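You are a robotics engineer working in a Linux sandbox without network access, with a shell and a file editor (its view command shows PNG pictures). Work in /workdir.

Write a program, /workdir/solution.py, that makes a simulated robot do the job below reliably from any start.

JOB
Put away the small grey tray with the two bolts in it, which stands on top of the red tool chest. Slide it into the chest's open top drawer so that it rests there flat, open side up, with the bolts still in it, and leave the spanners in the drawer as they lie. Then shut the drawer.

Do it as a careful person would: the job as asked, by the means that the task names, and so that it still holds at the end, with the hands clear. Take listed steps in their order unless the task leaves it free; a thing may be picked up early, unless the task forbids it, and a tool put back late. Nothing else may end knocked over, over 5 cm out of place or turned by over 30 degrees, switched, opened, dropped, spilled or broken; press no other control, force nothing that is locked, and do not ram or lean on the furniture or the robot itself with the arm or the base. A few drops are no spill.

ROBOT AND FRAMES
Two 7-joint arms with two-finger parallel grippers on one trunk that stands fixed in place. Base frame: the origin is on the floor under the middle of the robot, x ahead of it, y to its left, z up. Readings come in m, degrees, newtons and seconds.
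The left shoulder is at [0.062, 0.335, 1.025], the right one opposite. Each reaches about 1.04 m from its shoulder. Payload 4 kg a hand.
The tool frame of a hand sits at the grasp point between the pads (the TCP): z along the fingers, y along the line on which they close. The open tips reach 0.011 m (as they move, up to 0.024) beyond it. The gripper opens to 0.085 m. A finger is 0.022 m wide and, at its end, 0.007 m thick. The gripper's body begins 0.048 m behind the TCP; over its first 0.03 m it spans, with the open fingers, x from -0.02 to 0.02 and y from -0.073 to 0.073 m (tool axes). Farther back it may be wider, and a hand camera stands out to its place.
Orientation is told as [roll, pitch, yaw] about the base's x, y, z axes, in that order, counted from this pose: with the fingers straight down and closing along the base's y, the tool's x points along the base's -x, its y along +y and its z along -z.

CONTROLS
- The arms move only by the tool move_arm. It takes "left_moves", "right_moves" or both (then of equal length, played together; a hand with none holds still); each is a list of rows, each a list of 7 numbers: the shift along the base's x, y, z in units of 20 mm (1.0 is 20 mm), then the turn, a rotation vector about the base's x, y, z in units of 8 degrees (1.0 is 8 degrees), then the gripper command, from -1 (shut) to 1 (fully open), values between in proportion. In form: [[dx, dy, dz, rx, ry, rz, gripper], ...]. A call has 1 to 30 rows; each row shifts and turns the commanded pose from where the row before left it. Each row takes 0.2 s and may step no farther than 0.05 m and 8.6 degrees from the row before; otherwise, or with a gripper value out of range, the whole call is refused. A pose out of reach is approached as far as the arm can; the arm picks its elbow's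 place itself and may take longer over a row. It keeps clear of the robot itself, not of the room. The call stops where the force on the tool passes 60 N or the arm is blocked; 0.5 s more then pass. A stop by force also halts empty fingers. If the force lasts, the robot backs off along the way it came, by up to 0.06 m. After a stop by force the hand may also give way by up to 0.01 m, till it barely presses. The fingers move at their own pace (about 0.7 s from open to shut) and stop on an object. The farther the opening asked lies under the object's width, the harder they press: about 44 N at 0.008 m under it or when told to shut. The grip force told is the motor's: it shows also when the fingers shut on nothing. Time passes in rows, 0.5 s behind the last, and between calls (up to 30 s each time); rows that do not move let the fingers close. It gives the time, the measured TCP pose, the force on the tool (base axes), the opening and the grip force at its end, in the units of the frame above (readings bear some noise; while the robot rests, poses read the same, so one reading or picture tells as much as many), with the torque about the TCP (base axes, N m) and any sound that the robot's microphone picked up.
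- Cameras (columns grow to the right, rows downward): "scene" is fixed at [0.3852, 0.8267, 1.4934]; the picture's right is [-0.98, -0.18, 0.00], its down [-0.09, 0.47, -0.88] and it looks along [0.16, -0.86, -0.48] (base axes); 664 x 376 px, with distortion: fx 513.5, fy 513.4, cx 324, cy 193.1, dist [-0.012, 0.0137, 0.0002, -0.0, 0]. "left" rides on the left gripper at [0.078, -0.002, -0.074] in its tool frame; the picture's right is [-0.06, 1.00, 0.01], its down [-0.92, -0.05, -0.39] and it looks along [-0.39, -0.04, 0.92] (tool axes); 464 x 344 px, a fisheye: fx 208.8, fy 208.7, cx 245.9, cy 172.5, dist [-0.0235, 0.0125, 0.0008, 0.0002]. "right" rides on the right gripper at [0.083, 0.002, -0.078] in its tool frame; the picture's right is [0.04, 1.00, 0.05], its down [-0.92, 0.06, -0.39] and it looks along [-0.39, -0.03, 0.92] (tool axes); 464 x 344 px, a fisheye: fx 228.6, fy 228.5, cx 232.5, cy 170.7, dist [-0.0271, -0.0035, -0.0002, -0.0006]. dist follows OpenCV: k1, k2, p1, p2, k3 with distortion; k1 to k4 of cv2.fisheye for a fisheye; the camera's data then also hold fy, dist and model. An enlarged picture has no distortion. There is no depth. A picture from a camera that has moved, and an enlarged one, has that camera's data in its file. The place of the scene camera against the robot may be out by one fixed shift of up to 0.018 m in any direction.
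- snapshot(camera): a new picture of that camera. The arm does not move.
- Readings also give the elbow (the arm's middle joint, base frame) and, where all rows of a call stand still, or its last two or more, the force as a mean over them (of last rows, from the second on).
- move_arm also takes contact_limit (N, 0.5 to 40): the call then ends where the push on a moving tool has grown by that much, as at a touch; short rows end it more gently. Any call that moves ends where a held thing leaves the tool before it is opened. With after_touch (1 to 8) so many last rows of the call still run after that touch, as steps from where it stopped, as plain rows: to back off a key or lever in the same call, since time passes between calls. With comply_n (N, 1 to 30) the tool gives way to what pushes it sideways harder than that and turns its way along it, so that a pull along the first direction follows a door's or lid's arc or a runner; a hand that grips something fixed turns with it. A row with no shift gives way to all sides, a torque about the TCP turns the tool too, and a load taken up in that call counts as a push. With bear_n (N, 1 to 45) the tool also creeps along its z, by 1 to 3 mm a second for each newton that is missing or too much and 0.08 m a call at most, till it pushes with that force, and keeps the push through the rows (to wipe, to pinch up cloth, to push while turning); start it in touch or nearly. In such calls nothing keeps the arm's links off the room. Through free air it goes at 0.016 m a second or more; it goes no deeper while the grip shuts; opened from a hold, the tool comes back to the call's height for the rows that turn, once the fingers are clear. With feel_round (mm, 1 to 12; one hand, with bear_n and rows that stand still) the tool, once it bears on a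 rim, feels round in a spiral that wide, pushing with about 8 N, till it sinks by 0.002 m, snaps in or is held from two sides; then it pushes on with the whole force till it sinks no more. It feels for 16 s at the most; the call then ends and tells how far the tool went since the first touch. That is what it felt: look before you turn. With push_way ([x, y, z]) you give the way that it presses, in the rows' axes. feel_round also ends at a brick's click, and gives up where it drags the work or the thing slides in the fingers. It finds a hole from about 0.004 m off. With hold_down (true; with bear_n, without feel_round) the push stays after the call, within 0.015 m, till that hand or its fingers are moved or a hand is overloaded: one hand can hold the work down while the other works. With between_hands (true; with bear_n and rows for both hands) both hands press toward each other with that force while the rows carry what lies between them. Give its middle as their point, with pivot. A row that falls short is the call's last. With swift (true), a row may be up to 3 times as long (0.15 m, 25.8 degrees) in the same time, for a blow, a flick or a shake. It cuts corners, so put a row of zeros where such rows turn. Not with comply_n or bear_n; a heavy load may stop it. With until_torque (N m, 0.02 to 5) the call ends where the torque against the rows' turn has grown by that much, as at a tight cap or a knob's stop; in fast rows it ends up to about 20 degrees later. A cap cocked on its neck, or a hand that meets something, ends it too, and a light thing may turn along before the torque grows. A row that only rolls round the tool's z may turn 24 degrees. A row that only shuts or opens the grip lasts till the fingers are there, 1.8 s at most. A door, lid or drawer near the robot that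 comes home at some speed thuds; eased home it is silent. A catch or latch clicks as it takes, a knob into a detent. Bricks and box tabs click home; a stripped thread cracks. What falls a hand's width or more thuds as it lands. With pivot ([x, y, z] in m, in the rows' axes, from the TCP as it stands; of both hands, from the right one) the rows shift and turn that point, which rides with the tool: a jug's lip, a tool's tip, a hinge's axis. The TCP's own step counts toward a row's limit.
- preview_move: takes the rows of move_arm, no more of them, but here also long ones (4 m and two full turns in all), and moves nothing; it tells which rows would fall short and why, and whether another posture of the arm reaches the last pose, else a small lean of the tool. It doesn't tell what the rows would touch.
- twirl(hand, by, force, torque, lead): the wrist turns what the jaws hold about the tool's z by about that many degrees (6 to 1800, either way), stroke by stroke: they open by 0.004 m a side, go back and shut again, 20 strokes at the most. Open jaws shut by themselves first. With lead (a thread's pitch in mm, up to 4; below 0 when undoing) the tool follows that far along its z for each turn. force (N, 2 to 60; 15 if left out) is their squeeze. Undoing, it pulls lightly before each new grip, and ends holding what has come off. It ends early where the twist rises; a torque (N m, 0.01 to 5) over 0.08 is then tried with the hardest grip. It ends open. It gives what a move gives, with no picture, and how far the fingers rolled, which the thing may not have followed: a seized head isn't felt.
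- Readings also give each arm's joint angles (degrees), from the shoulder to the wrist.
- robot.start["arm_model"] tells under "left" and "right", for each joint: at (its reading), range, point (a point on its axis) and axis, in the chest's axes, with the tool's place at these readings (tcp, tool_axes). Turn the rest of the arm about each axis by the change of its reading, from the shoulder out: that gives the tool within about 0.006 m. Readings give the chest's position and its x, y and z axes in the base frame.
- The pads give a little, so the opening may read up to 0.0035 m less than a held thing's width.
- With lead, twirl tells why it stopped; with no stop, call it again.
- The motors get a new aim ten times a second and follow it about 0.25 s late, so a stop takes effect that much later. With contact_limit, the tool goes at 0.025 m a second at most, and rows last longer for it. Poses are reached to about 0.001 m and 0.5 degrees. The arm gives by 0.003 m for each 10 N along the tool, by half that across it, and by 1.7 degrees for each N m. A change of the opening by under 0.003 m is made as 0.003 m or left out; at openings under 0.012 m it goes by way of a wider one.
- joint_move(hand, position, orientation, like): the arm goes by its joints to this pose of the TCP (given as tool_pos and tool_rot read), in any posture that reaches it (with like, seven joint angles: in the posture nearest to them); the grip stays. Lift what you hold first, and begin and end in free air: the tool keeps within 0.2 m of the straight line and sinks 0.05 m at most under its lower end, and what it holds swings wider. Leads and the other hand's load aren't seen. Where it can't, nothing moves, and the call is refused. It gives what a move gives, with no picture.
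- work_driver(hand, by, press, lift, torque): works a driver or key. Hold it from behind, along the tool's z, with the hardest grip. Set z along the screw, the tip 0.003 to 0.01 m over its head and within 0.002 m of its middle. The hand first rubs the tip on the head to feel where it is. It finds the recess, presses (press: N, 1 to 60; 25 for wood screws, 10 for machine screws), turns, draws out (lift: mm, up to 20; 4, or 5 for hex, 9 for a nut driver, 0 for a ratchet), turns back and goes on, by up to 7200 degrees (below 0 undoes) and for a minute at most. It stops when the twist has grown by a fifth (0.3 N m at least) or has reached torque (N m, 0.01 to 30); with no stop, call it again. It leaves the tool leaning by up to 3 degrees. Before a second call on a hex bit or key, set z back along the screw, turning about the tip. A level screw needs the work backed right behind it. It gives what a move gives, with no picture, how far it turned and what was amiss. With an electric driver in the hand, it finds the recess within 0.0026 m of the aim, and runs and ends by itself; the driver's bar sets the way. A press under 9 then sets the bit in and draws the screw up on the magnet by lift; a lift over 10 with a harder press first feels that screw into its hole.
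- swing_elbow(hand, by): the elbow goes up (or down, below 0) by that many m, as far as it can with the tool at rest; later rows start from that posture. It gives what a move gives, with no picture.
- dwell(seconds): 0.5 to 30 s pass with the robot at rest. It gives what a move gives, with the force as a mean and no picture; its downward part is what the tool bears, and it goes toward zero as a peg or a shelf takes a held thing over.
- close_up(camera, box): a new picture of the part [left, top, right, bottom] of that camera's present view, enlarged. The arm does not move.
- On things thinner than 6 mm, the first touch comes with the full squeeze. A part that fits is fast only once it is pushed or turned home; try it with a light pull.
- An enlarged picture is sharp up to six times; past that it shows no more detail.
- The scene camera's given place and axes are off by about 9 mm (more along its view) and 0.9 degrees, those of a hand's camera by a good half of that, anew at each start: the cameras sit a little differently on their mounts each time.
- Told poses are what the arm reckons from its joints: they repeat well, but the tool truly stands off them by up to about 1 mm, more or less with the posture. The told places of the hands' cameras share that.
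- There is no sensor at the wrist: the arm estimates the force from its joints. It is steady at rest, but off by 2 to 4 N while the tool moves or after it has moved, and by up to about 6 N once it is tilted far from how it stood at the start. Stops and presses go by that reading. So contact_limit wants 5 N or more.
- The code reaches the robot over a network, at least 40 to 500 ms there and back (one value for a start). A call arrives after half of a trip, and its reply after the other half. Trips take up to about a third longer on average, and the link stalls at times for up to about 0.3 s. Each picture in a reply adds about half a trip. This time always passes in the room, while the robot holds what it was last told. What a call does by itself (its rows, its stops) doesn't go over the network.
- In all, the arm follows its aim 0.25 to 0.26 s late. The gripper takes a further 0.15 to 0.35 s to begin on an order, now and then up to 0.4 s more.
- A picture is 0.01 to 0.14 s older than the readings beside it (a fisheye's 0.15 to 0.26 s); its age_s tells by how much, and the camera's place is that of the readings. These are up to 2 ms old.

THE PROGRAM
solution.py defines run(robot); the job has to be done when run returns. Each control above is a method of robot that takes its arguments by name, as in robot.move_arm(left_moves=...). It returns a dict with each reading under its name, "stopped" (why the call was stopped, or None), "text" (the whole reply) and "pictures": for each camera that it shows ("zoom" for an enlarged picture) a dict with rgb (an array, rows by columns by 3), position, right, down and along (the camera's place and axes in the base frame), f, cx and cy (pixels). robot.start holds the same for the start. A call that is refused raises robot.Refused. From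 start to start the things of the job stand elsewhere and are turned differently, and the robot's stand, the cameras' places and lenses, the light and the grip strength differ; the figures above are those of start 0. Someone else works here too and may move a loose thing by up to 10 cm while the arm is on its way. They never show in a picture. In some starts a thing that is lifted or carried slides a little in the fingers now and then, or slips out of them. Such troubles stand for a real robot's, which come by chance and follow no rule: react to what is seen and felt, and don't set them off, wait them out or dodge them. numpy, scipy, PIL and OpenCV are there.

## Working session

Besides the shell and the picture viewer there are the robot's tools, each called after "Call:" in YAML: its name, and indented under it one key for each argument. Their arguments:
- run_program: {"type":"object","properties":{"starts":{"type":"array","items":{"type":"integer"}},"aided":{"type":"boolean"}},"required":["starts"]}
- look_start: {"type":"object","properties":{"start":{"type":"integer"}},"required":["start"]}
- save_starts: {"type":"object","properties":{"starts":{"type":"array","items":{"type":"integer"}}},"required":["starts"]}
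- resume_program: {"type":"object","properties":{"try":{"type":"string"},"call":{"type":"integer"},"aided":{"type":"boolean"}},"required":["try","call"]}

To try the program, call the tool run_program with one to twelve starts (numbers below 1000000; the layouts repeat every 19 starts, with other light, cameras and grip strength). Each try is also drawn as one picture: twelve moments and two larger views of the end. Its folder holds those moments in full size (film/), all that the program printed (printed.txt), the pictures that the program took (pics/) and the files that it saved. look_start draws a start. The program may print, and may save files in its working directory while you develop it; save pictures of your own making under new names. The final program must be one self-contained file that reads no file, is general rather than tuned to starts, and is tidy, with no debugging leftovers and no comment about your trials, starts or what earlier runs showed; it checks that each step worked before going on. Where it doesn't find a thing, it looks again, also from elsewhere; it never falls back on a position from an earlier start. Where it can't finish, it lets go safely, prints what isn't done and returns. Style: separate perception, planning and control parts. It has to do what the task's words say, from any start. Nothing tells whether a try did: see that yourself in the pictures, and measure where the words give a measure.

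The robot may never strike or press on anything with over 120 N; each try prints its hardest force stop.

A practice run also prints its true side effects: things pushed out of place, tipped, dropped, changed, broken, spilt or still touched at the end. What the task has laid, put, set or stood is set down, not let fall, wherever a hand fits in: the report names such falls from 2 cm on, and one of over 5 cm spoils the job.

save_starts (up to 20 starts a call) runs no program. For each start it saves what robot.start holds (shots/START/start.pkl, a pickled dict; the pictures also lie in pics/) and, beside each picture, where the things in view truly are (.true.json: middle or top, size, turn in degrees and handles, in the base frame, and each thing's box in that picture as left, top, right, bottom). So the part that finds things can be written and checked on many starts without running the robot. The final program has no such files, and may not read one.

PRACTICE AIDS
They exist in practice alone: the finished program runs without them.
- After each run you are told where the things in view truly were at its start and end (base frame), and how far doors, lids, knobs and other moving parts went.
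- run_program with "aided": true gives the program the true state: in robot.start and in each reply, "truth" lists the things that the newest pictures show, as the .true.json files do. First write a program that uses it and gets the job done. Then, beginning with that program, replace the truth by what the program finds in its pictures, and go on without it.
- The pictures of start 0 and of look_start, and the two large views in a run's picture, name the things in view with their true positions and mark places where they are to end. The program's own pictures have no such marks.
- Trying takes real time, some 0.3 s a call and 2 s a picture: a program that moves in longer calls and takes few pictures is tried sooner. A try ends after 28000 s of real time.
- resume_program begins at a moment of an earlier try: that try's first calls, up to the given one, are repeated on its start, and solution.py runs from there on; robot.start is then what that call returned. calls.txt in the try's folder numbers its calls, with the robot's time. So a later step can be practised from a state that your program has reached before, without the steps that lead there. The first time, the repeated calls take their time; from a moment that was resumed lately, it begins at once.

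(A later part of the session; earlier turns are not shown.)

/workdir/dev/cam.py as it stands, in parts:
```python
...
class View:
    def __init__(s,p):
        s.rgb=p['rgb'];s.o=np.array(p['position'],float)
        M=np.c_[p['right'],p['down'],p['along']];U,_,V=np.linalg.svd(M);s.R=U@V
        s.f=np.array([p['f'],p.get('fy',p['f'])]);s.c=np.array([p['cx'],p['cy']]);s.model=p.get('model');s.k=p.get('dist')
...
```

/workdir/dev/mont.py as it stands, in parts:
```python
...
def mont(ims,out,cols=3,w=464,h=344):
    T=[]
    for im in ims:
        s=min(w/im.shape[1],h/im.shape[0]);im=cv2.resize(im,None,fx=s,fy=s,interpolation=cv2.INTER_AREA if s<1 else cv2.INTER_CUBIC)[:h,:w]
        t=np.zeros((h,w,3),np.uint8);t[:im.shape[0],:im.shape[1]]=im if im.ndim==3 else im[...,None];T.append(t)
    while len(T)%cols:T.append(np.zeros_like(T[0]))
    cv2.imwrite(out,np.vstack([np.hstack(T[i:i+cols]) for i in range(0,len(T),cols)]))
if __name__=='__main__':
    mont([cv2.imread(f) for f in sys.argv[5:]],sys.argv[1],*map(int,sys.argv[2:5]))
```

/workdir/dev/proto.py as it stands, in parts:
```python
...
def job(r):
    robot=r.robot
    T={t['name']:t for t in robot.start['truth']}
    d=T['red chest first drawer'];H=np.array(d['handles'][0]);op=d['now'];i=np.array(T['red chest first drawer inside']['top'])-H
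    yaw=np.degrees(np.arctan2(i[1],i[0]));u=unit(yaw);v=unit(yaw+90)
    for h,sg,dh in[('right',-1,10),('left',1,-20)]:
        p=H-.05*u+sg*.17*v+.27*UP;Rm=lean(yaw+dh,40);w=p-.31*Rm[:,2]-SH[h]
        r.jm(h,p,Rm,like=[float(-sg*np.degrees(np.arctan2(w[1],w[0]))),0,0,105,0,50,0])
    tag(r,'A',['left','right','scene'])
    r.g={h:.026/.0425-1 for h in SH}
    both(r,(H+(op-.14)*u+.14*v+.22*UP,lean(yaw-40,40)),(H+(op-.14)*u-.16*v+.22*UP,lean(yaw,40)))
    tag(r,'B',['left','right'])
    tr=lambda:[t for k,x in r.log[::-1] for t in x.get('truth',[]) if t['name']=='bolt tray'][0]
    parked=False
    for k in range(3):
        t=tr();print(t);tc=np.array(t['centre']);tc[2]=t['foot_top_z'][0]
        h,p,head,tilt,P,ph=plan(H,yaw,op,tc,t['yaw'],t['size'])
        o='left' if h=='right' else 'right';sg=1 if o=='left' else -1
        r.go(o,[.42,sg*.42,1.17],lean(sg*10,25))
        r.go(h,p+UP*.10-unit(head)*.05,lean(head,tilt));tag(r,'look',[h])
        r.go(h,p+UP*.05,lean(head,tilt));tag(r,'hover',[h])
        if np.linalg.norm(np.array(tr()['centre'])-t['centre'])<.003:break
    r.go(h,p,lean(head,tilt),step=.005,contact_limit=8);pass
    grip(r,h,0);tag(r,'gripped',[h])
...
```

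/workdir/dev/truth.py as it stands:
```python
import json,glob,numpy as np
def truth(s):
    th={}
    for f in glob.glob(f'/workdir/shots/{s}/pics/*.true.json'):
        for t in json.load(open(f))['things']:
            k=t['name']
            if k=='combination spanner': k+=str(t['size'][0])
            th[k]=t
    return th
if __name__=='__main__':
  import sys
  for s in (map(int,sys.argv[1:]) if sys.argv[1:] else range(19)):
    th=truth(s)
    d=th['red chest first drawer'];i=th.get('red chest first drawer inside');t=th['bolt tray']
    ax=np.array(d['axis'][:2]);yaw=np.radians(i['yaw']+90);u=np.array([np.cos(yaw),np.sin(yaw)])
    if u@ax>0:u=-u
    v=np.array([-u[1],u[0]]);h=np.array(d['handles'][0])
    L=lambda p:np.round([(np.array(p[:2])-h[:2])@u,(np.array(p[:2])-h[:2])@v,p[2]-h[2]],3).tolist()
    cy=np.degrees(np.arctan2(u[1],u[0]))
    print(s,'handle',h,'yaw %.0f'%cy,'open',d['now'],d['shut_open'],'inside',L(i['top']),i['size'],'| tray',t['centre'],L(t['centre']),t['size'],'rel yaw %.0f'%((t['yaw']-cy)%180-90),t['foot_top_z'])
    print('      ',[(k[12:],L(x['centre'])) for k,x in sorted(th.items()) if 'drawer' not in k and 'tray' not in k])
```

View /workdir/dev/a.png

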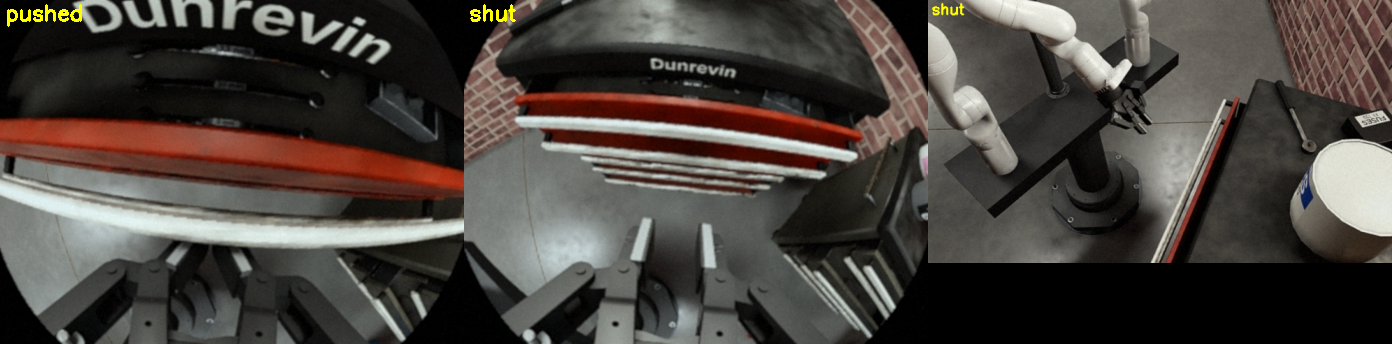

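```bash
cd /workdir; mkdir -p parts; cat > parts/10_common.py <<'E'
"""Put the bolt tray away in the tool chest's top drawer, then shut the drawer.

The tray is wider than the gripper opens, so a leaning hand pinches one of its walls, slides it
over the front edge of the chest's top and lowers it onto bare drawer floor beside the spanners.
The drawer is then eased home by its handle.

Parts: shared geometry, perception, planning, control, and the job that ties them together.
Lengths are in m, angles in degrees and forces in N unless a name says otherwise.
"""
from collections import namedtuple
from itertools import product

import cv2
import numpy as np
from scipy import ndimage
from scipy.optimize import least_squares
from scipy.spatial.transform import Rotation

# ==================================================================================================
# Shared geometry
# ==================================================================================================

HANDS = ("left", "right")
SIDE = {"left": 1, "right": -1}
UP = np.array([0.0, 0.0, 1.0])
FINGERS_DOWN = np.diag([-1.0, 1.0, -1.0])
FULL_OPENING = 0.085
TIP_REACH = 0.024       # how far the shut fingertips stand beyond the TCP
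FINGER_HALF = 0.011     # half a finger's width


class Stuck(Exception):
    """A step of the job cannot be done."""


def way(heading):
    """The level unit vector of a heading."""
    return np.array([np.cos(np.radians(heading)), np.sin(np.radians(heading)), 0.0])


def heading_of(vector):
    return np.degrees(np.arctan2(vector[1], vector[0]))


def wrap(angle, period=360.0):
    return (angle + period / 2) % period - period / 2


def turned(heading):
    """Axes turned about the vertical."""
    return np.column_stack([way(heading), way(heading + 90), UP])


def leaning(heading, lean):
    """Tool axes with the fingers swung from straight down toward a heading, camera on top."""
    sin, cos = np.sin(np.radians(lean)), np.cos(np.radians(lean))
    ahead = way(heading)
    return np.column_stack([ahead * cos + UP * sin, way(heading - 90), ahead * sin - UP * cos])


class Placed:
    """Frame changes for a record that has x, y, z and axes."""

    @property
    def origin(self):
        return np.array([self.x, self.y, self.z])

    def to_base(self, points):
        return np.asarray(points, float) @ self.axes.T + self.origin

    def to_own(self, points):
        return (np.asarray(points, float) - self.origin) @ self.axes

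    def moved_to(self, point):
        return self._replace(x=point[0], y=point[1], z=point[2])


E
cat > parts/20_view.py <<'E'
# ==================================================================================================
# Perception: cameras and edge fitting
# ==================================================================================================

MOUNT_DOUBT = np.array([0.003, 0.003, 0.004, 0.006, 0.006, 0.006])  # m and rad, camera axes
EDGE_DOUBT = 1.0        # pixels
LENS_HALF_ANGLE = 62.0  # a fisheye's picture is black beyond this

# A straight model edge. kind is "ridge" for a bright line; for "red" and "light" that channel
# rises toward `into`. width is the line's breadth, or the least blur under which a step is sought.
Edge = namedtuple("Edge", "start end kind into count width", defaults=(None, 12, 0.0))


class View:
    """One picture, its camera's model and the pixels that show the room."""

    def __init__(self, camera, picture, mounts, tool=None, opening=FULL_OPENING):
        self.camera, self.mounts = camera, mounts
        self.place = np.array(picture["position"], float)
        told = np.column_stack([picture["right"], picture["down"], picture["along"]])
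        self.axes = Rotation.from_matrix(told).as_matrix()
        self.focal = np.array([picture["f"], picture.get("fy", picture["f"])])
        self.centre = np.array([picture["cx"], picture["cy"]])
        self.fisheye = picture.get("model") == "fisheye"
        self.bend = np.array(picture.get("dist", np.zeros(4)), float)[:4 if self.fisheye else 2]
        rgb = np.asarray(picture["rgb"], np.float32)
        self.clear = self._clear_pixels(rgb.shape[:2], tool, opening)
        shown = rgb[self.clear > 0] + 1
        grey = shown.mean(1, keepdims=True)
        lit = grey[:, 0] >= np.median(grey) / 2
        rgb = rgb / np.median((shown / grey)[lit], axis=0)
        self.light = np.log(rgb.mean(2) + 12)
        self.red = (rgb[..., 0] - rgb[..., 1:].mean(2)) / 100
        self.redness = 100 * self.red / (rgb.sum(2) + 30)

    def _clear_pixels(self, shape, tool, opening):
        clear = np.ones(shape, np.float32)
        if self.fisheye:
            rows, columns = np.indices(shape)
            radius = np.hypot(columns - self.centre[0], rows - self.centre[1])
            clear[radius > self.focal[0] * np.radians(LENS_HALF_ANGLE)] = 0
        if tool is not None:
            gap = opening / 2
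            pad = [(y, z) for y in (gap - 0.004, gap + 0.016) for z in (-0.03, TIP_REACH + 0.003)]
            links = [(gap - 0.004, -0.014), (gap + 0.03, -0.014), (0.08, -0.06), (0.0, -0.06)]
            for side, (outline, half) in product((-1, 1), ((pad, 0.015), (links, 0.024))):
                corners = np.array([(x, side * y, z) for x in (-half, half) for y, z in outline])
                pixels = self.project(tool[0] + corners @ tool[1].T)
                cv2.fillConvexPoly(clear, cv2.convexHull(pixels.astype(np.int32)), 0)
        return clear

    def project(self, points, mount=None):
        """Pixels of base-frame points, with the camera's mounting error taken out."""
        mount = self.mounts[self.camera] if mount is None else mount
        axes = self.axes @ Rotation.from_rotvec(mount[3:]).as_matrix()
        seen = (points - self.place) @ axes - mount[:3]
        aside = np.hypot(seen[..., 0], seen[..., 1]) + 1e-9
        if self.fisheye:
            radius = np.minimum(np.arctan2(aside, seen[..., 2]), 1.6)
        else:
            radius = np.minimum(aside / np.maximum(seen[..., 2], 1e-6), 1.6)
        radius = radius * np.polyval(np.r_[self.bend[::-1], 1.0], radius ** 2)
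        return seen[..., :2] * (radius / aside)[..., None] * self.focal + self.centre

    def sample(self, channel, pixels):
        """A channel's values at a 2-D array of pixels, and whether each shows the room."""
        pixels = np.ascontiguousarray(pixels, np.float32)
        values = cv2.remap(getattr(self, channel), pixels, None, cv2.INTER_LINEAR,
                           borderMode=cv2.BORDER_REPLICATE)
        return values, cv2.remap(self.clear, pixels, None, cv2.INTER_LINEAR) > 0.99

    def look_up(self, channel, points):
        return self.sample(channel, self.project(points))


def lattice(first, second, height=0.0):
    """Points of a level grid, indexed [first, second]."""
    return np.stack(np.broadcast_arrays(first[:, None], second[None, :], height), axis=-1)


def edge_points(edge):
    share = (np.arange(edge.count)[:, None] + 0.5) / edge.count
    return np.asarray(edge.start) * (1 - share) + np.asarray(edge.end) * share


Match = namedtuple("Match", "view name found pixels normals shown")


def match_edge(view, thing, name, edge, reach):
    """Seek a model edge in a picture, up to `reach` (m) to either side of where it should be."""
    own = edge_points(edge)
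    points = thing.to_base(own)
    pixels = view.project(points)
    along = view.project(thing.to_base(own + 0.01 * np.subtract(edge.end, edge.start))) - pixels
    normals = along[:, ::-1] * [1, -1] / (np.linalg.norm(along, axis=1, keepdims=True) + 1e-9)
    if edge.kind != "ridge":
        inward = view.project(thing.to_base(own + 0.002 * np.asarray(edge.into))) - pixels
        normals *= np.sign((inward * normals).sum(1, keepdims=True))
    scale = view.focal[0] / np.median(np.linalg.norm(points - view.place, axis=1))
    step, blur, span = 0.25, max(0.9, 0.42 * edge.width * scale), max(2.0, reach * scale)
    offsets = np.arange(-span - 2 * blur, span + 2 * blur, step)
    profile, clear = view.sample("red" if edge.kind == "red" else "light",
                                 pixels[:, None] + offsets[:, None] * normals[:, None])
    profile = profile - profile.mean(1, keepdims=True)
    order = 2 if edge.kind == "ridge" else 1
    response = ndimage.gaussian_filter1d(profile, blur / step, axis=1, order=order, mode="nearest")
    response *= -(-blur / step) ** order
    peaks = (response == ndimage.maximum_filter1d(response, 3, axis=1)) & (abs(offsets) <= span)
    strength = np.where(peaks, response * (1 - 0.4 * (offsets / span) ** 2), 0.0)
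    shown = clear.all(1)
    found = shown & (strength.max(1) > 0.035)
    pixels = pixels + offsets[strength.argmax(1), None] * normals
    return Match(view, name, found, pixels[found], normals[found], shown)


def match_edges(thing, views, reach):
    edges = thing.edges()
    return [match_edge(view, thing, name, edges[name], reach)
            for view in views for name in thing.edges_seen_from(view.place)]


def misses(thing, matches, mounts):
    """For each match, the pixel distances between the model's edge and the picture's."""
    points = {name: edge_points(edge) for name, edge in thing.edges().items()}
    axes, origin = thing.axes, thing.origin
    return [((m.view.project(points[m.name][m.found] @ axes.T + origin, mounts.get(m.view.camera))
              - m.pixels) * m.normals).sum(1) for m in matches]


def fit(thing, doubts, views, reaches, calibrate=()):
    """Adjust the fields of a model that `doubts` names till its edges lie on the pictures' edges.

    doubts holds each field's prior spread. The mounts of the cameras in `calibrate` are refined
    along with them.
    """
    names, spread = list(doubts), np.array(list(doubts.values()))
    prior = np.array([getattr(thing, name) for name in names])
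    known = views[0].mounts
    state = np.concatenate([np.zeros(len(names))] + [known[c] / MOUNT_DOUBT for c in calibrate])

    def unpack(state):
        fields = dict(zip(names, prior + state[:len(names)] * spread))
        mounts = state[len(names):].reshape(-1, 6) * MOUNT_DOUBT
        return thing._replace(**fields), dict(zip(calibrate, mounts))

    def residuals(state, matches, tolerance):
        model, mounts = unpack(state)
        miss = np.concatenate(misses(model, matches, mounts)) / tolerance
        softened = np.sign(miss) * np.sqrt(np.log1p(miss ** 2)) * tolerance / EDGE_DOUBT
        return np.concatenate([softened, state])

    for reach in reaches:
        matches = match_edges(unpack(state)[0], views, reach)
        state = least_squares(residuals, state, args=(matches, max(0.6, 200 * reach)),
                              method="lm", ftol=1e-4).x
        known.update(unpack(state)[1])
    return unpack(state)[0]


def support(thing, views, tolerance=1.5):
    """For each model edge, the share of its points in view that lie on an edge of the pictures."""
    matches = match_edges(thing, views, 0.004)
    hits, shown = {}, {}
    for match, miss in zip(matches, misses(thing, matches, {})):
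        hits[match.name] = hits.get(match.name, 0) + np.sum(abs(miss) < tolerance)
        shown[match.name] = shown.get(match.name, 0) + match.shown.sum()
    return {name: hits[name] / shown[name] for name in hits if shown[name] >= 3}


E
cat > dev/data.py <<'E'
import pickle,glob,numpy as np,sys
from scipy.spatial.transform import Rotation
def toolpose(r,h): return np.array(r[h+'_tool_pos']),Rotation.from_euler('xyz',r[h+'_tool_rot'],degrees=True).as_matrix()@np.diag([-1.,1,-1])
def load(path,View):
    log=pickle.load(open(path+'/log.pkl','rb')) if not path.endswith('.pkl') else [('start',pickle.load(open(path,'rb')))]
    mounts={c:np.zeros(6) for c in('left','right','scene')};V={};last=None
    for k,r in log:
        if 'left_tool_pos' in r:last=r
        for c,p in r['pictures'].items():
            if c=='zoom':continue
            v=View(c,p,mounts,*(() if c=='scene' else (toolpose(last,c),last[c+'_grip_width'])))
            v.rgb=p['rgb'];v.truth=r.get('truth');v.last=last;v.tag=k;V.setdefault(k,[]).append(v)
    return V,mounts,log
hand=lambda vs:[v for v in vs if v.camera!='scene']
RUNS=sorted(glob.glob('/workdir/runs/00[67]_*'))
E
cat > dev/g1.py <<'E'
import sys,time;sys.path.insert(0,'dev')
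exec(open('parts/10_common.py').read()+open('parts/20_view.py').read())
from data import *;from mont import mont;from cam import grid
class D(namedtuple('D','x y z yaw W T D Wi hu hz hw'),Placed):
    axes=property(lambda s:turned(s.yaw))
    def edges(s):
        e=dict(outer=Edge((0,-s.W+.04,0),(0,s.W-.04,0),'red',(1,0,0),24),
          crease=Edge((0,-s.W+.04,0),(0,s.W-.04,0),'red',(1,0,0),24),
          inner=Edge((s.T,-s.W+.02,0),(s.T,s.W-.02,0),'red',(-1,0,0),24),
          foot=Edge((s.T,-s.Wi,-s.D),(s.T,s.Wi,-s.D),'red',(-1,0,0),24),
          bar=Edge((-s.hu,-.26,-s.hz),(-s.hu,.26,-s.hz),'ridge',None,24,.012))
        for k in(-1,1):
            e['end',k]=Edge((.003,k*s.W,0),(s.T-.003,k*s.W,0),'red',(0,-k,0),4)
            e['barend',k]=Edge((-s.hu-.002,k*s.hw,-s.hz+.005),(-s.hu+.002,k*s.hw,-s.hz+.005),'light',(0,-k,0),3)
            e['side',k]=Edge((.06,k*s.Wi,-s.D),(.21,k*s.Wi,-s.D),'light',(0,-k,0),12)
        return e
    def edges_seen_from(s,p):
        u,v,z=s.to_own(p)
        n=['bar','outer' if u>0 else 'crease','inner' if u<s.T else 'foot']
        return n+[(a,k) for a in('end','barend','side') for k in(-1,1) if k*v<s.Wi-.02]
def overlay(view,thing,names=None,z=2):
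    im=cv2.resize((255*(view.rgb[...,::-1]/255.)**.7*(.6+.4*view.clear[...,None])).astype(np.uint8),None,fx=z,fy=z,interpolation=cv2.INTER_CUBIC);E=thing.edges()
    for n in names or thing.edges_seen_from(view.place):
        for p in view.project(thing.to_base(edge_points(E[n]))): cv2.circle(im,tuple(np.round((p+.5)*z-.5).astype(int).tolist()),1,(0,255,0),-1)
    return im
if __name__=='__main__':
  out=[];res={}
  for r in RUNS:
    V,M,log=load(r,View);T={t['name']:t for t in log[0][1]['truth']};d=T['red chest first drawer'];H=np.array(d['handles'][0]);yaw=heading_of(np.array(T['red chest first drawer inside']['top'])-H)
    o=H+way(yaw)*.03+UP*.018;vs=hand(V['start']+V['A']+V['B']+V['above']);t0=time.time()
    m=fit(D(*o,yaw,.305,.012,.089,.29,.03,.018,.285),dict(x=.03,y=.03,z=.03,yaw=3,W=.03,T=.005,D=.02,Wi=.03,hu=.01,hz=.01,hw=.03),vs,[.012,.007,.004,.003],HANDS)
    row=np.r_[m.to_own(H),np.radians(m.yaw-yaw),m[4:],T['red chest first drawer inside']['top'][2]-m.z,T['bolt tray']['foot_top_z'][0]-m.z]*1000;out.append(row);res[r]=(tuple(m),dict(M),d['now'])
    print(r[-7:],np.round(row,1).tolist(),'%.1fs'%(time.time()-t0))
  np.set_printoptions(suppress=True,linewidth=200);print(np.mean(out,0).round(1),np.std(out,0).round(1),sep='\n');print(support(m,vs),M)
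  pickle.dump(res,open('dev/g1.pkl','wb'))
  mont([overlay(v,m) for v in vs[1:5]],'dev/a.png',2,696,516)
E
python3 dev/g1.py
```

```text
_start0 [-28.7, -0.8, -14.3, -3.0, 308.7, 15.2, 85.5, 296.7, 28.6, 10.5, 290.6, -84.3, 65.7] 0.9s
start14 [-27.6, 0.4, -14.2, -2.8, 308.6, 15.7, 86.5, 297.0, 27.8, 11.8, 290.9, -85.2, 65.8] 0.8s
start20 [-28.6, -0.1, -14.2, -0.6, 307.2, 15.0, 84.5, 294.6, 29.1, 11.0, 289.7, -85.2, 65.8] 1.3s
start21 [-27.4, 0.3, -17.6, -2.9, 308.5, 14.8, 87.3, 297.2, 28.7, 11.3, 291.1, -88.6, 62.4] 1.0s
start22 [-27.2, -0.2, -18.2, 3.6, 308.7, 15.3, 84.0, 296.4, 28.6, 10.0, 291.1, -89.2, 61.8] 1.1s
start23 [-29.5, 0.3, -13.8, 1.8, 308.0, 15.3, 85.8, 296.6, 29.1, 7.5, 285.0, -84.8, 66.2] 1.1s
start24 [-29.0, -1.9, -14.8, -2.6, 309.5, 15.5, 83.7, 297.0, 28.6, 9.6, 291.1, -86.8, 64.2] 0.9s
start25 [-28.8, 0.3, -16.7, 0.2, 308.3, 14.9, 85.7, 296.9, 29.0, 9.5, 289.4, -87.7, 63.3] 1.0s
start26 [-28.9, 0.3, -14.7, -1.5, 308.4, 15.3, 84.5, 296.0, 28.6, 9.9, 289.7, -86.7, 64.3] 1.0s
start27 [-28.8, -3.9, -9.5, -4.6, 312.7, 15.5, 81.9, 294.2, 29.4, 11.0, 292.8, -80.5, 70.5] 0.9s
start28 [-30.3, 0.8, -15.3, 4.0, 308.4, 14.4, 88.0, 297.7, 28.7, 10.7, 286.9, -86.3, 64.7] 1.6s
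start29 [-28.6, 0.7, -12.4, -0.6, 308.3, 15.4, 84.7, 295.3, 28.6, 11.6, 291.2, -84.4, 66.6] 0.9s
start30 [-27.5, 0.4, -23.3, 5.8, 307.8, 15.1, 84.1, 295.2, 28.6, 10.4, 290.0, -94.3, 56.7] 1.1s
start31 [-28.5, -0.9, -16.1, -0.1, 308.0, 14.6, 86.3, 296.4, 29.1, 12.0, 291.2, -87.1, 62.9] 1.0s
[-28.5  -0.3 -15.4  -0.2 308.6  15.2  85.2 296.2  28.8  10.5 290.  -86.5  64.4]
[0.8 1.2 3.  2.9 1.2 0.3 1.5 1.  0.4 1.1 1.9 3.  3. ]
{'bar': np.float64(0.963302752293578), 'crease': np.float64(1.0), 'inner': np.float64(1.0), ('end', -1): np.float64(1.0), ('end', 1): np.float64(1.0), ('barend', -1): np.float64(1.0), ('barend', 1): np.float64(1.0), ('side', -1): np.float64(1.0), ('side', 1): np.float64(1.0), 'outer': np.float64(1.0), 'foot': np.float64(1.0)} {'left': array([-0.00189352, -0.00174884,  0.00037754, -0.00303343, -0.00668174, -0.00170783]), 'right': array([ 0.00168878,  0.001299  , -0.00207102, -0.00205777,  0.00680327,  0.00280037]), 'scene': array([0., 0., 0., 0., 0., 0.])}
```

View /workdir/dev/a.png

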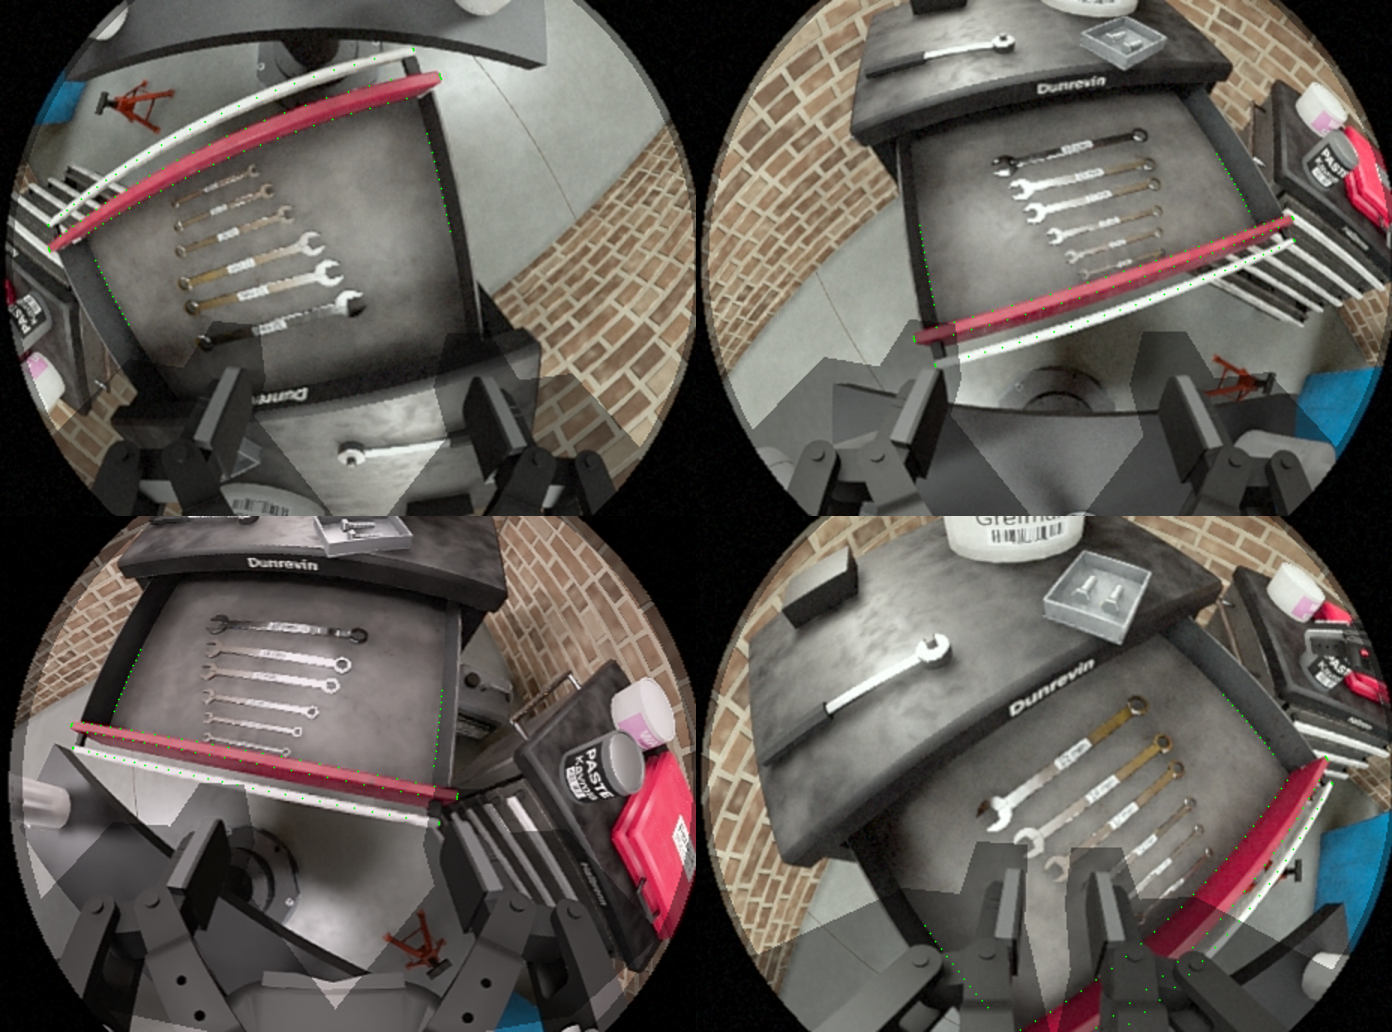

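```bash
cd /workdir
cat > dev/g2.py <<'E'
import sys;sys.path.insert(0,'dev')
from g1 import *
res=pickle.load(open('dev/g1.pkl','rb'));ims=[]
for r in RUNS[:14]:
    V,M,log=load(r,View);m,MM,op=res[r];m=D(*m);M.update(MM);row=[]
    for v in hand(V['A']+V['B'])[:4]:
        P=m.to_base(lattice(op+np.arange(-.05,.04,.001),np.arange(-.42,.42,.0024),.065))
        L,c=v.look_up('light',P);im=np.clip((L-2.6)/2.4*255,0,255).astype(np.uint8)*c;im=cv2.cvtColor(im,8);im[50,::6]=(0,255,0);im[0]=255;row.append(im)
    ims.append(np.hstack(row))
cv2.imwrite('dev/a.png',np.vstack(ims[:9]))
E
python3 dev/g2.py
```

```text
(no output)
```

View /workdir/dev/a.png

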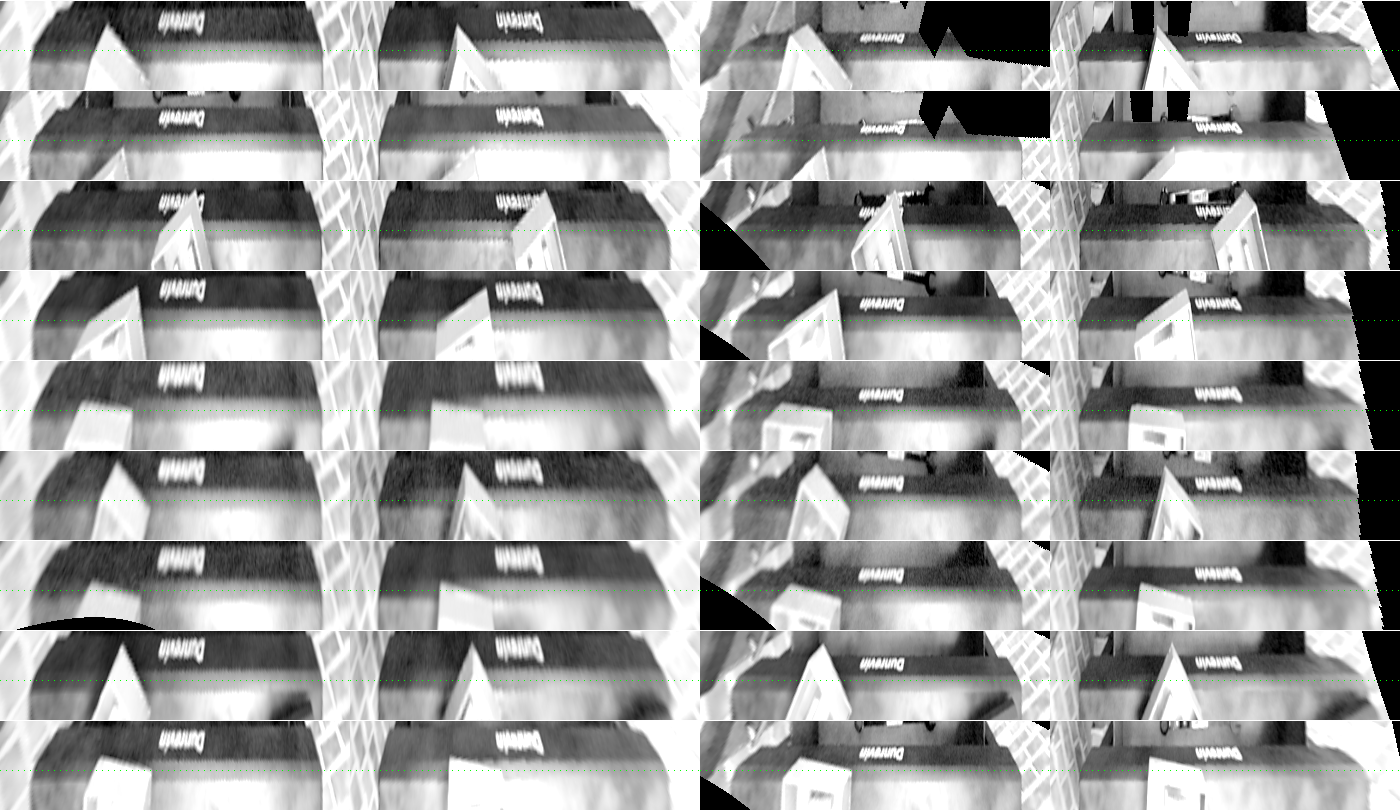

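```bash
cd /workdir; cat > dev/g3.py <<'E'
import sys;sys.path.insert(0,'dev')
from g1 import *
class D2(namedtuple('D2',D._fields+('op','a1','z1','a2','z2','a3','z3')),Placed):
    axes=D.axes
    def edges(s):
        e=D.edges(s)
        for n,a,z,i in[('mat',s.a1,s.z1,(1,0,0)),('cham',s.a2,s.z2,(1,0,1)),('bot',s.a3,s.z3,(-1,0,-1))]: e[n]=Edge((s.op+a,-.33,z),(s.op+a,.33,z),'light',i,30)
        return e
    def edges_seen_from(s,p): return D.edges_seen_from(s,p)+['mat','cham','bot']
res=pickle.load(open('dev/g1.pkl','rb'));out=[]
for r in RUNS:
    V,M,log=load(r,View);m,MM,op=res[r];M.update(MM);T={t['name']:t for t in log[0][1]['truth']}
    m=D2(*m,op,.008,.065,-.004,.058,-.004,.02)._replace(z=T['bolt tray']['foot_top_z'][0]-.065)
    vs=hand(V['start']+V['A']+V['B']+V['above']+V['over'])
    m=fit(m,dict(x=.03,y=.03,z=.0005,yaw=3,W=.03,T=.005,D=.02,Wi=.03,hu=.01,hz=.01,hw=.03,a1=.01,a2=.01,a3=.01,z1=.01,z2=.01,z3=.02),vs,[.007,.005,.004,.003],HANDS)
    out.append(np.array(m[4:])*1000)
np.set_printoptions(suppress=True,linewidth=200);print(m._fields[4:],np.mean(out,0).round(1),np.std(out,0).round(1),sep='\n');print({k:round(float(v),2) for k,v in support(m,vs).items()})
E
python3 dev/g3.py
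```

```text
('W', 'T', 'D', 'Wi', 'hu', 'hz', 'hw', 'op', 'a1', 'z1', 'a2', 'z2', 'a3', 'z3')
[308.5  15.2  85.  296.4  28.8  10.  289.8 274.7  12.6  61.    1.6  54.2   7.7   2.4]
[ 0.9  0.3  1.4  0.8  0.4  1.2  1.8 34.   7.1 10.6  0.9  1.1  7.5 14.6]
{'bar': 0.9, 'crease': 1.0, 'inner': 1.0, ('end', -1): 1.0, ('end', 1): 1.0, ('barend', -1): 1.0, ('barend', 1): 1.0, ('side', -1): 1.0, ('side', 1): 1.0, 'mat': 0.76, 'cham': 0.9, 'bot': 0.48, 'outer': 0.89, 'foot': 0.88}
```

```bash
cd /workdir; cat > parts/30_chest.py <<'E'
class Sweep:
    """A square level grid whose maps can be turned, to try a pattern at every place and heading."""

    def __init__(self, middle, radius, cell):
        self.middle, self.cell = np.asarray(middle, float), cell
        self.half = int(np.ceil(radius / cell))
        self.ticks = np.arange(-self.half, self.half + 1) * cell
        self.points = lattice(self.ticks, self.ticks) + self.middle

    def turn(self, image, yaw):
        matrix = cv2.getRotationMatrix2D((self.half, self.half), -float(yaw), 1.0)
        return cv2.warpAffine(np.float32(image), matrix, image.shape)

    def mean(self, image, size, at=(0.0, 0.0)):
        """For each cell, the mean over a box of that size that lies `at` from it."""
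        cells = [2 * round(length / self.cell / 2) + 1 for length in size]
        shift = [-round(length / self.cell) for length in at]
        return np.roll(cv2.blur(image, cells[::-1]), shift, axis=(0, 1))

    def best(self, scores, yaw):
        """The highest score of a turned map, its base-frame point, and that yaw."""
        row, column = np.unravel_index(scores.argmax(), scores.shape)
        offset = turned(yaw) @ [self.ticks[row], self.ticks[column], 0.0]
        return Find(float(scores[row, column]), self.middle + offset, float(yaw))


Find = namedtuple("Find", "score point yaw")


def best_of(finds):
    return max(finds, key=lambda find: find.score)


def slope_map(view, points, cell, blur):
    """How fast the brightness changes (per mm) over a grid of points, and where it is in view."""
    light, clear = view.look_up("light", points)
    slope = ndimage.gaussian_gradient_magnitude(light, blur / cell) * 0.001 / cell
    return slope, ndimage.binary_erosion(clear, iterations=2, border_value=1)


def without_specks(mask, cells):
    labels, _ = ndimage.label(mask, np.ones((3, 3)))
    return mask & (np.bincount(labels.ravel()) >= cells)[labels]


# ==================================================================================================
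# Perception: the chest and its top drawer
# ==================================================================================================

PANEL = 0.015           # thickness of the drawer's red front
BAR_OUT = 0.029         # from that front's face to the middle of the handle bar
BAR_DOWN = 0.015        # from that front's top edge down to the middle of the bar
BAR_HALF = 0.006        # half the bar's thickness
CHAMFER = 0.011         # bevel along the front edge of the chest's top
WORK_HEIGHTS = np.arange(0.75, 1.03, 0.01)


class Chest(namedtuple("Chest", "x y z yaw opening half inner depth top",
                       defaults=(None, 0.308, 0.296, 0.085, 0.065)), Placed):
    """The drawer and the top above it.

    The origin is the middle of the drawer front's outer top edge; x runs into the chest, y to the
    left. half and inner are half the widths of the front and of the drawer's floor. That floor lies
    `depth` below the origin; the chest's top lies `top` above it and begins at x = opening.
    """

    @property
    def axes(self):
        return turned(self.yaw)

    def slid(self, distance):
        """The same chest with its drawer pushed in by that much."""
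        moved = self.moved_to(self.to_base([distance, 0, 0]))
        return moved._replace(opening=self.opening - distance)

    def edges(self):
        def across(x, z, *rest):
            return Edge((x, 0.03 - self.half, z), (x, self.half - 0.03, z), *rest)

        edges = {"outer": across(0, 0, "red", (1, 0, 0), 24),
                 "inner": across(PANEL, 0, "red", (-1, 0, 0), 24),
                 "foot": across(PANEL, -self.depth, "red", (-1, 0, 0), 24),
                 "bar": across(-BAR_OUT, BAR_HALF - BAR_DOWN, "ridge", None, 24, 2 * BAR_HALF)}
        for side in (-1, 1):
            end, wall, inward = side * self.half, side * self.inner, (0, -side, 0)
            edges["end", side] = Edge((0.002, end, 0), (PANEL - 0.002, end, 0), "red", inward, 5)
            edges["wall", side] = Edge((0.06, wall, -self.depth), (0.2, wall, -self.depth),
                                       "light", inward)
        if self.opening is not None:
            edges["bevel"] = across(self.opening, self.top - CHAMFER, "light", (1, 0, 1), 24)
            edges["mat"] = across(self.opening + CHAMFER, self.top, "light", (1, 0, 0), 24)
        return edges

    def edges_seen_from(self, place):
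        x, y, _ = self.to_own(place)
        names = ["bar", "outer", "inner" if x < PANEL else "foot"]
        names += [(part, side) for part in ("end", "wall") for side in (-1, 1)
                  if side * y < self.inner - 0.02]
        return names + (["bevel", "mat"] if self.opening is not None and x < self.opening else [])


def front_maps(view, points, cell):
    """Where a grid of points looks red, and where it looks like a bright bare-metal bar."""
    redness, clear = view.look_up("redness", points)
    light, _ = view.look_up("light", points)
    red = np.clip((redness - 0.15) / 0.12, 0, 1)
    raised = light - ndimage.grey_opening(light, size=2 * round(0.015 / cell) + 1)
    bar = ndimage.maximum_filter(np.clip(raised / 0.5, 0, 1) * (1 - red), 3)
    return red * clear, bar * clear


def front_scores(sweep, maps, yaw):
    """How well a lone red strip with a bar before it fits each cell."""
    red, bar = (sweep.turn(image, yaw) for image in maps)
    length = 2 * Chest._field_defaults["half"]
    strip = sweep.mean(red, (0.01, length), (PANEL / 2, 0))
    strip -= sweep.mean(red, (0.04, length), (0.07, 0))
    for side in (-1, 1):
        strip -= 0.1 * sweep.mean(red, (0.01, 0.04), (PANEL / 2, side * (length / 2 + 0.025)))
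    return np.maximum(strip, 0) * sweep.mean(bar, (0.01, length - 0.04), (-BAR_OUT, 0))


def spot_front(views):
    """A rough pose of the drawer's front, or None."""
    wide = Sweep((0.5, 0.0, np.median(WORK_HEIGHTS)), 0.9, 0.006)
    finds = []
    for view in views:
        maps = front_maps(view, wide.points, wide.cell)
        finds += [wide.best(front_scores(wide, maps, yaw), yaw) for yaw in range(-90, 91, 2)]
    first, finds = best_of(finds), []
    for height in WORK_HEIGHTS:
        near = Sweep((*first.point[:2], height), 0.45, 0.006)
        maps = [front_maps(view, near.points, near.cell) for view in views]
        for yaw in first.yaw + np.array([-1.5, 0.0, 1.5]):
            finds.append(near.best(sum(front_scores(near, each, yaw) for each in maps), yaw))
    best = best_of(finds)
    return Chest(*best.point, best.yaw) if best.score > 0.4 else None


def find_opening(chest, views):
    """How far behind the drawer's front the bevelled edge of the top runs, or None."""
    openings = np.arange(0.03, 0.45, 0.001)
    across = np.linspace(-chest.half, chest.half, 120)
    steps = []
    for view, back in product(views, (0.0, CHAMFER)):
        points = lattice(openings + back, across, chest.top - CHAMFER + back)
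        light, clear = view.look_up("light", chest.to_base(points))
        rise = ndimage.gaussian_filter(light, 2.0, order=(1, 0)) * clear
        steps.append(np.clip(np.median(rise, axis=1), -0.05, 0.05))
    scores = np.minimum(np.mean(steps[0::2], axis=0), np.mean(steps[1::2], axis=0))
    return openings[scores.argmax()] if scores.max() > 0.006 else None


def fit_chest(chest, views, height_felt=False):
    """The chest fitted to hand-camera views, whose mounts are calibrated on it, or None."""
    doubts = dict(x=0.03, y=0.03, z=0.0003 if height_felt else 0.03, yaw=3.0,
                  half=0.01, inner=0.01, depth=0.004)
    if chest.opening is not None:
        doubts.update(opening=0.005, top=0.001)
    reaches = (0.005, 0.004, 0.003) if height_felt else (0.016, 0.01, 0.006, 0.004)
    chest = fit(chest, doubts, views, reaches, HANDS)
    shares = support(chest, views)
    return chest if min(shares.get("bar", 0), shares.get("outer", 0)) > 0.6 else None


def things_in_drawer(chest, views):
    """Points (chest's x, y) where the drawer's floor is not seen to be bare."""
    cell = 0.002
    points = lattice(np.arange(PANEL + 0.008, chest.opening + 0.03, cell),
                     np.arange(0.014 - chest.inner, chest.inner - 0.013, cell), 0.003 - chest.depth)
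    total, count = np.zeros(points.shape[:2]), np.zeros(points.shape[:2])
    for view in views:
        slope, clear = slope_map(view, chest.to_base(points), cell, 0.002)
        x, _, z = chest.to_own(view.place)
        clear &= points[..., 0] > PANEL + 0.008 + max(0.0, PANEL - x) * chest.depth / z
        total += np.minimum(slope, 0.12) * clear
        count += clear
    taken = without_specks(total >= 0.035 * count, 40)
    return points[taken][:, :2]


def things_on_top(chest, views):
    """Base-frame points on the chest's top where all views show an outline: things stand there."""
    cell = 0.003
    points = chest.to_base(lattice(chest.opening + np.arange(0.03, 0.35, cell),
                                   np.arange(-chest.half, chest.half, cell), chest.top + 0.008))
    taken = np.ones(points.shape[:2], bool)
    for view in views:
        slope, clear = slope_map(view, points, cell, 0.003)
        taken &= (ndimage.maximum_filter(slope, 5) > 0.045) | ~clear
    return points[without_specks(taken, 20)]


E
cat > parts/40_tray.py <<'E'
# ==================================================================================================
# Perception: the tray and its bolts
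# ==================================================================================================

TRAY_HEIGHT = 0.029
TRAY_WALL = 0.003
BOLT_SIZE = (0.05, 0.016)


class Tray(namedtuple("Tray", "x y z yaw length width roll pitch",
                      defaults=(0.122, 0.094, 0.0, 0.0)), Placed):
    """The tray. The origin is the middle of its rim; length and width run from wall to wall."""

    @property
    def axes(self):
        angles = [self.roll, self.pitch, self.yaw]
        return Rotation.from_euler("xyz", angles, degrees=True).as_matrix()

    @property
    def tilt(self):
        return np.hypot(self.roll, self.pitch)

    @property
    def outline(self):
        signs = np.array([(1, -1, 0), (1, 1, 0), (-1, 1, 0), (-1, -1, 0)])
        return signs * [self.length / 2, self.width / 2, 0]

    def edges(self):
        corners = self.outline
        return {wall: Edge(corners[wall], corners[(wall + 1) % 4], "ridge", None, 18, TRAY_WALL)
                for wall in range(4)}

    def edges_seen_from(self, place):
        return range(4)


def rim_scores(sweep, light, clear, yaw):
    """How well the tray's rim fits each cell, lengthwise along the yaw and across it."""
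    light, clear = sweep.turn(light, yaw), sweep.turn(clear, yaw)
    lines = []
    for order in ((0, 2), (2, 0)):
        bend = -cv2.Sobel(light, -1, *order, ksize=3, scale=0.25)
        line = np.tanh(bend / 0.05) * clear + 0.2 * (1 - clear)
        lines.append(line)
    size = Tray._field_defaults["length"], Tray._field_defaults["width"]
    scores = []
    for first, second in (size, size[::-1]):
        walls = []
        for side in (-0.5, 0.5):
            walls.append(cv2.dilate(sweep.mean(lines[0], (0, second), (side * first, 0)), None))
            walls.append(cv2.dilate(sweep.mean(lines[1], (first, 0), (0, side * second)), None))
        scores.append(cv2.dilate((np.mean(walls, axis=0) + np.min(walls, axis=0)) / 2, None))
    return scores


def rim_candidates(views, middle, radius):
    """The likeliest rims around a point, at that point's height."""
    sweep = Sweep(middle, radius + 0.08, 0.002)
    maps = []
    for view in views:
        light, clear = view.look_up("light", sweep.points)
        maps.append((cv2.GaussianBlur(light, None, 0.9), ndimage.binary_erosion(clear)))
    finds = []
    for yaw in range(0, 90, 3):
        along, across = np.mean([rim_scores(sweep, *each, yaw) for each in maps], axis=0)
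        finds += [sweep.best(along, yaw), sweep.best(across, yaw)._replace(yaw=yaw + 90.0)]
    return sorted(finds, key=lambda find: -find.score)[:3]


def rim_support(tray, views):
    """The share of the rim that the pictures bear out, the weakest wall counting most."""
    shares = list(support(tray, views).values())
    return (np.mean(shares) + min(shares)) / 2 if len(shares) >= 3 else 0.0


def find_tray(views, middle, radius, like=None):
    """The tray, open side up, with its rim about as high as `middle` and near it, or None.

    With `like`, a tray seen before, the size is known and the tilt is measured instead.
    """
    doubts = dict(x=0.02, y=0.02, yaw=6.0)
    if like is None:
        size = ()
        doubts.update(z=0.002, length=0.004, width=0.004)
    else:
        size = like.length, like.width
        doubts.update(z=0.008, roll=4.0, pitch=4.0)
    trays = [fit(Tray(*find.point, find.yaw, *size), doubts, views, (0.007, 0.004, 0.002))
             for find in rim_candidates(views, middle, radius)]
    tray = max(trays, key=lambda tray: rim_support(tray, views))
    return tray if rim_support(tray, views) > 0.65 else None


def find_bolts(tray, view):
    """The bolts in the tray, as finds: strips of fine detail on its plain floor."""
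    sweep = Sweep(tray.to_base([0, 0, 0.01 - TRAY_HEIGHT]), 0.08, 0.001)
    slope, clear = slope_map(view, sweep.points, sweep.cell, 0.001)
    own, eye = tray.to_own(sweep.points), tray.to_own(view.place)
    for height in (0.0, TRAY_WALL - TRAY_HEIGHT):
        crossing = eye + (own - eye) * (eye[2] - height) / (eye[2] - own[..., 2:])
        clear &= np.all(abs(crossing[..., :2]) < tray.outline[1, :2] - 0.005, axis=-1)
    detail = np.clip((slope - 0.02) / 0.04, 0, 1) * clear
    bolts = []
    for _ in range(2):
        bolt = best_of(sweep.best(sweep.mean(sweep.turn(detail, yaw), BOLT_SIZE), yaw)
                       for yaw in range(0, 180, 10))
        if bolt.score < BOLT_MIN:
            break
        bolts.append(bolt)
        offset = abs((sweep.points - bolt.point) @ turned(bolt.yaw))[..., :2]
        detail[np.all(offset < np.array(BOLT_SIZE) / 2 + 0.005, axis=-1)] = 0
    return bolts


E
cat > dev/P.py <<'E'
import sys,time,glob;sys.path.insert(0,'/workdir/dev')
exec(''.join(open(f).read() for f in sorted(glob.glob('/workdir/parts/*.py'))))
from data import *;from mont import mont
np.set_printoptions(suppress=True,linewidth=200)
def overlay(view,things,z=2):
    im=cv2.resize((255*(view.rgb[...,::-1]/255.)**.7*(.6+.4*view.clear[...,None])).astype(np.uint8),None,fx=z,fy=z,interpolation=cv2.INTER_CUBIC)
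    for thing in things:
      if thing is None:continue
      E=thing.edges()
      for n in thing.edges_seen_from(view.place):
        for p in view.project(thing.to_base(edge_points(E[n]))): cv2.circle(im,tuple(np.round((p+.5)*z-.5).astype(int).tolist()),1,(0,255,0),-1)
    return im
E
cat > dev/t1.py <<'E'
from P import *
from truth import truth
out=[]
for s in sorted(int(p.split('/')[-1]) for p in glob.glob('/workdir/shots/*')):
    V,M,log=load(f'/workdir/shots/{s}/start.pkl',View);T=truth(s);H=np.array(T['red chest first drawer']['handles'][0]);yaw=T['red chest first drawer inside']['yaw']+90
    t0=time.time();c=spot_front(V['start'])
    e=np.r_[(c.to_own(H)+[BAR_OUT,0,BAR_DOWN])*1000,c.yaw-yaw] if c else np.full(4,999);out.append(e)
    if abs(e).max()>20:print(s,e.round())
print(np.mean(out,0),np.std(out,0),np.abs(out).max(0),time.time()-t0)
E
python3 dev/t1.py
```

```text
0 [-5. 18. 25.  0.]
1 [ -8. -14.  31.   0.]
2 [ -1. -15.  25.  -0.]
3 [-2. 59. 50.  0.]
6 [ -4. -14.  42.  -2.]
9 [-9. 24. 47.  0.]
10 [  5. -29.  19.  -1.]
11 [ 1.  6. 30.  2.]
12 [ -2. -14.  53.   0.]
13 [-10. -25.  33.  -2.]
14 [ 6. -3. 23. -0.]
15 [ 1. -2. 29. -2.]
16 [ 2. -4. 27. -1.]
20 [ -2. -56.  41.   0.]
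21 [-1. 20. 25.  0.]
22 [ -2. -17.  30.  -2.]
23 [ -0. -29.  15.  -1.]
25 [-9. 11. 42.  2.]
26 [ 7. -7. 27. -0.]
27 [-14. -19.  67.   0.]
30 [ -5. -19.  30.   0.]
32 [ 2. -7. 23. -2.]
33 [21.  3.  3. -1.]
37 [-8. -7. 22.  0.]
38 [ 1. 26. 45.  1.]
39 [-11. -58.  21.  -0.]
40 [  5. -15.  45.  -0.]
41 [ 4. -1. 30.  0.]
42 [ -0. -17.  25.  -1.]
44 [-9.  4. 32.  0.]
45 [ -9. -13.  57.   0.]
46 [ -0. -16.  37.   0.]
47 [-3.  6. 37.  0.]
48 [ -9. -17.  49.   0.]
49 [-9. -1. 50.  0.]
51 [-2. 17. 33. -0.]
52 [-18. -26.  63.  -0.]
53 [-4. -9. 59. -0.]
54 [-22.  -8.  97.  -0.]
55 [-13. -23.  46.  -0.]
56 [ -8. -19.  32.   0.]
58 [-14.   4.  31.   0.]
77 [ -83. -100.  101.   -0.]
[-3.00565214 -5.79398496 30.77966102 -0.15254237] [13.00543837 22.14949631 20.72750387  0.73792102] [ 82.55799655  99.51945091 101.           2.        ] 0.9017810821533203
```

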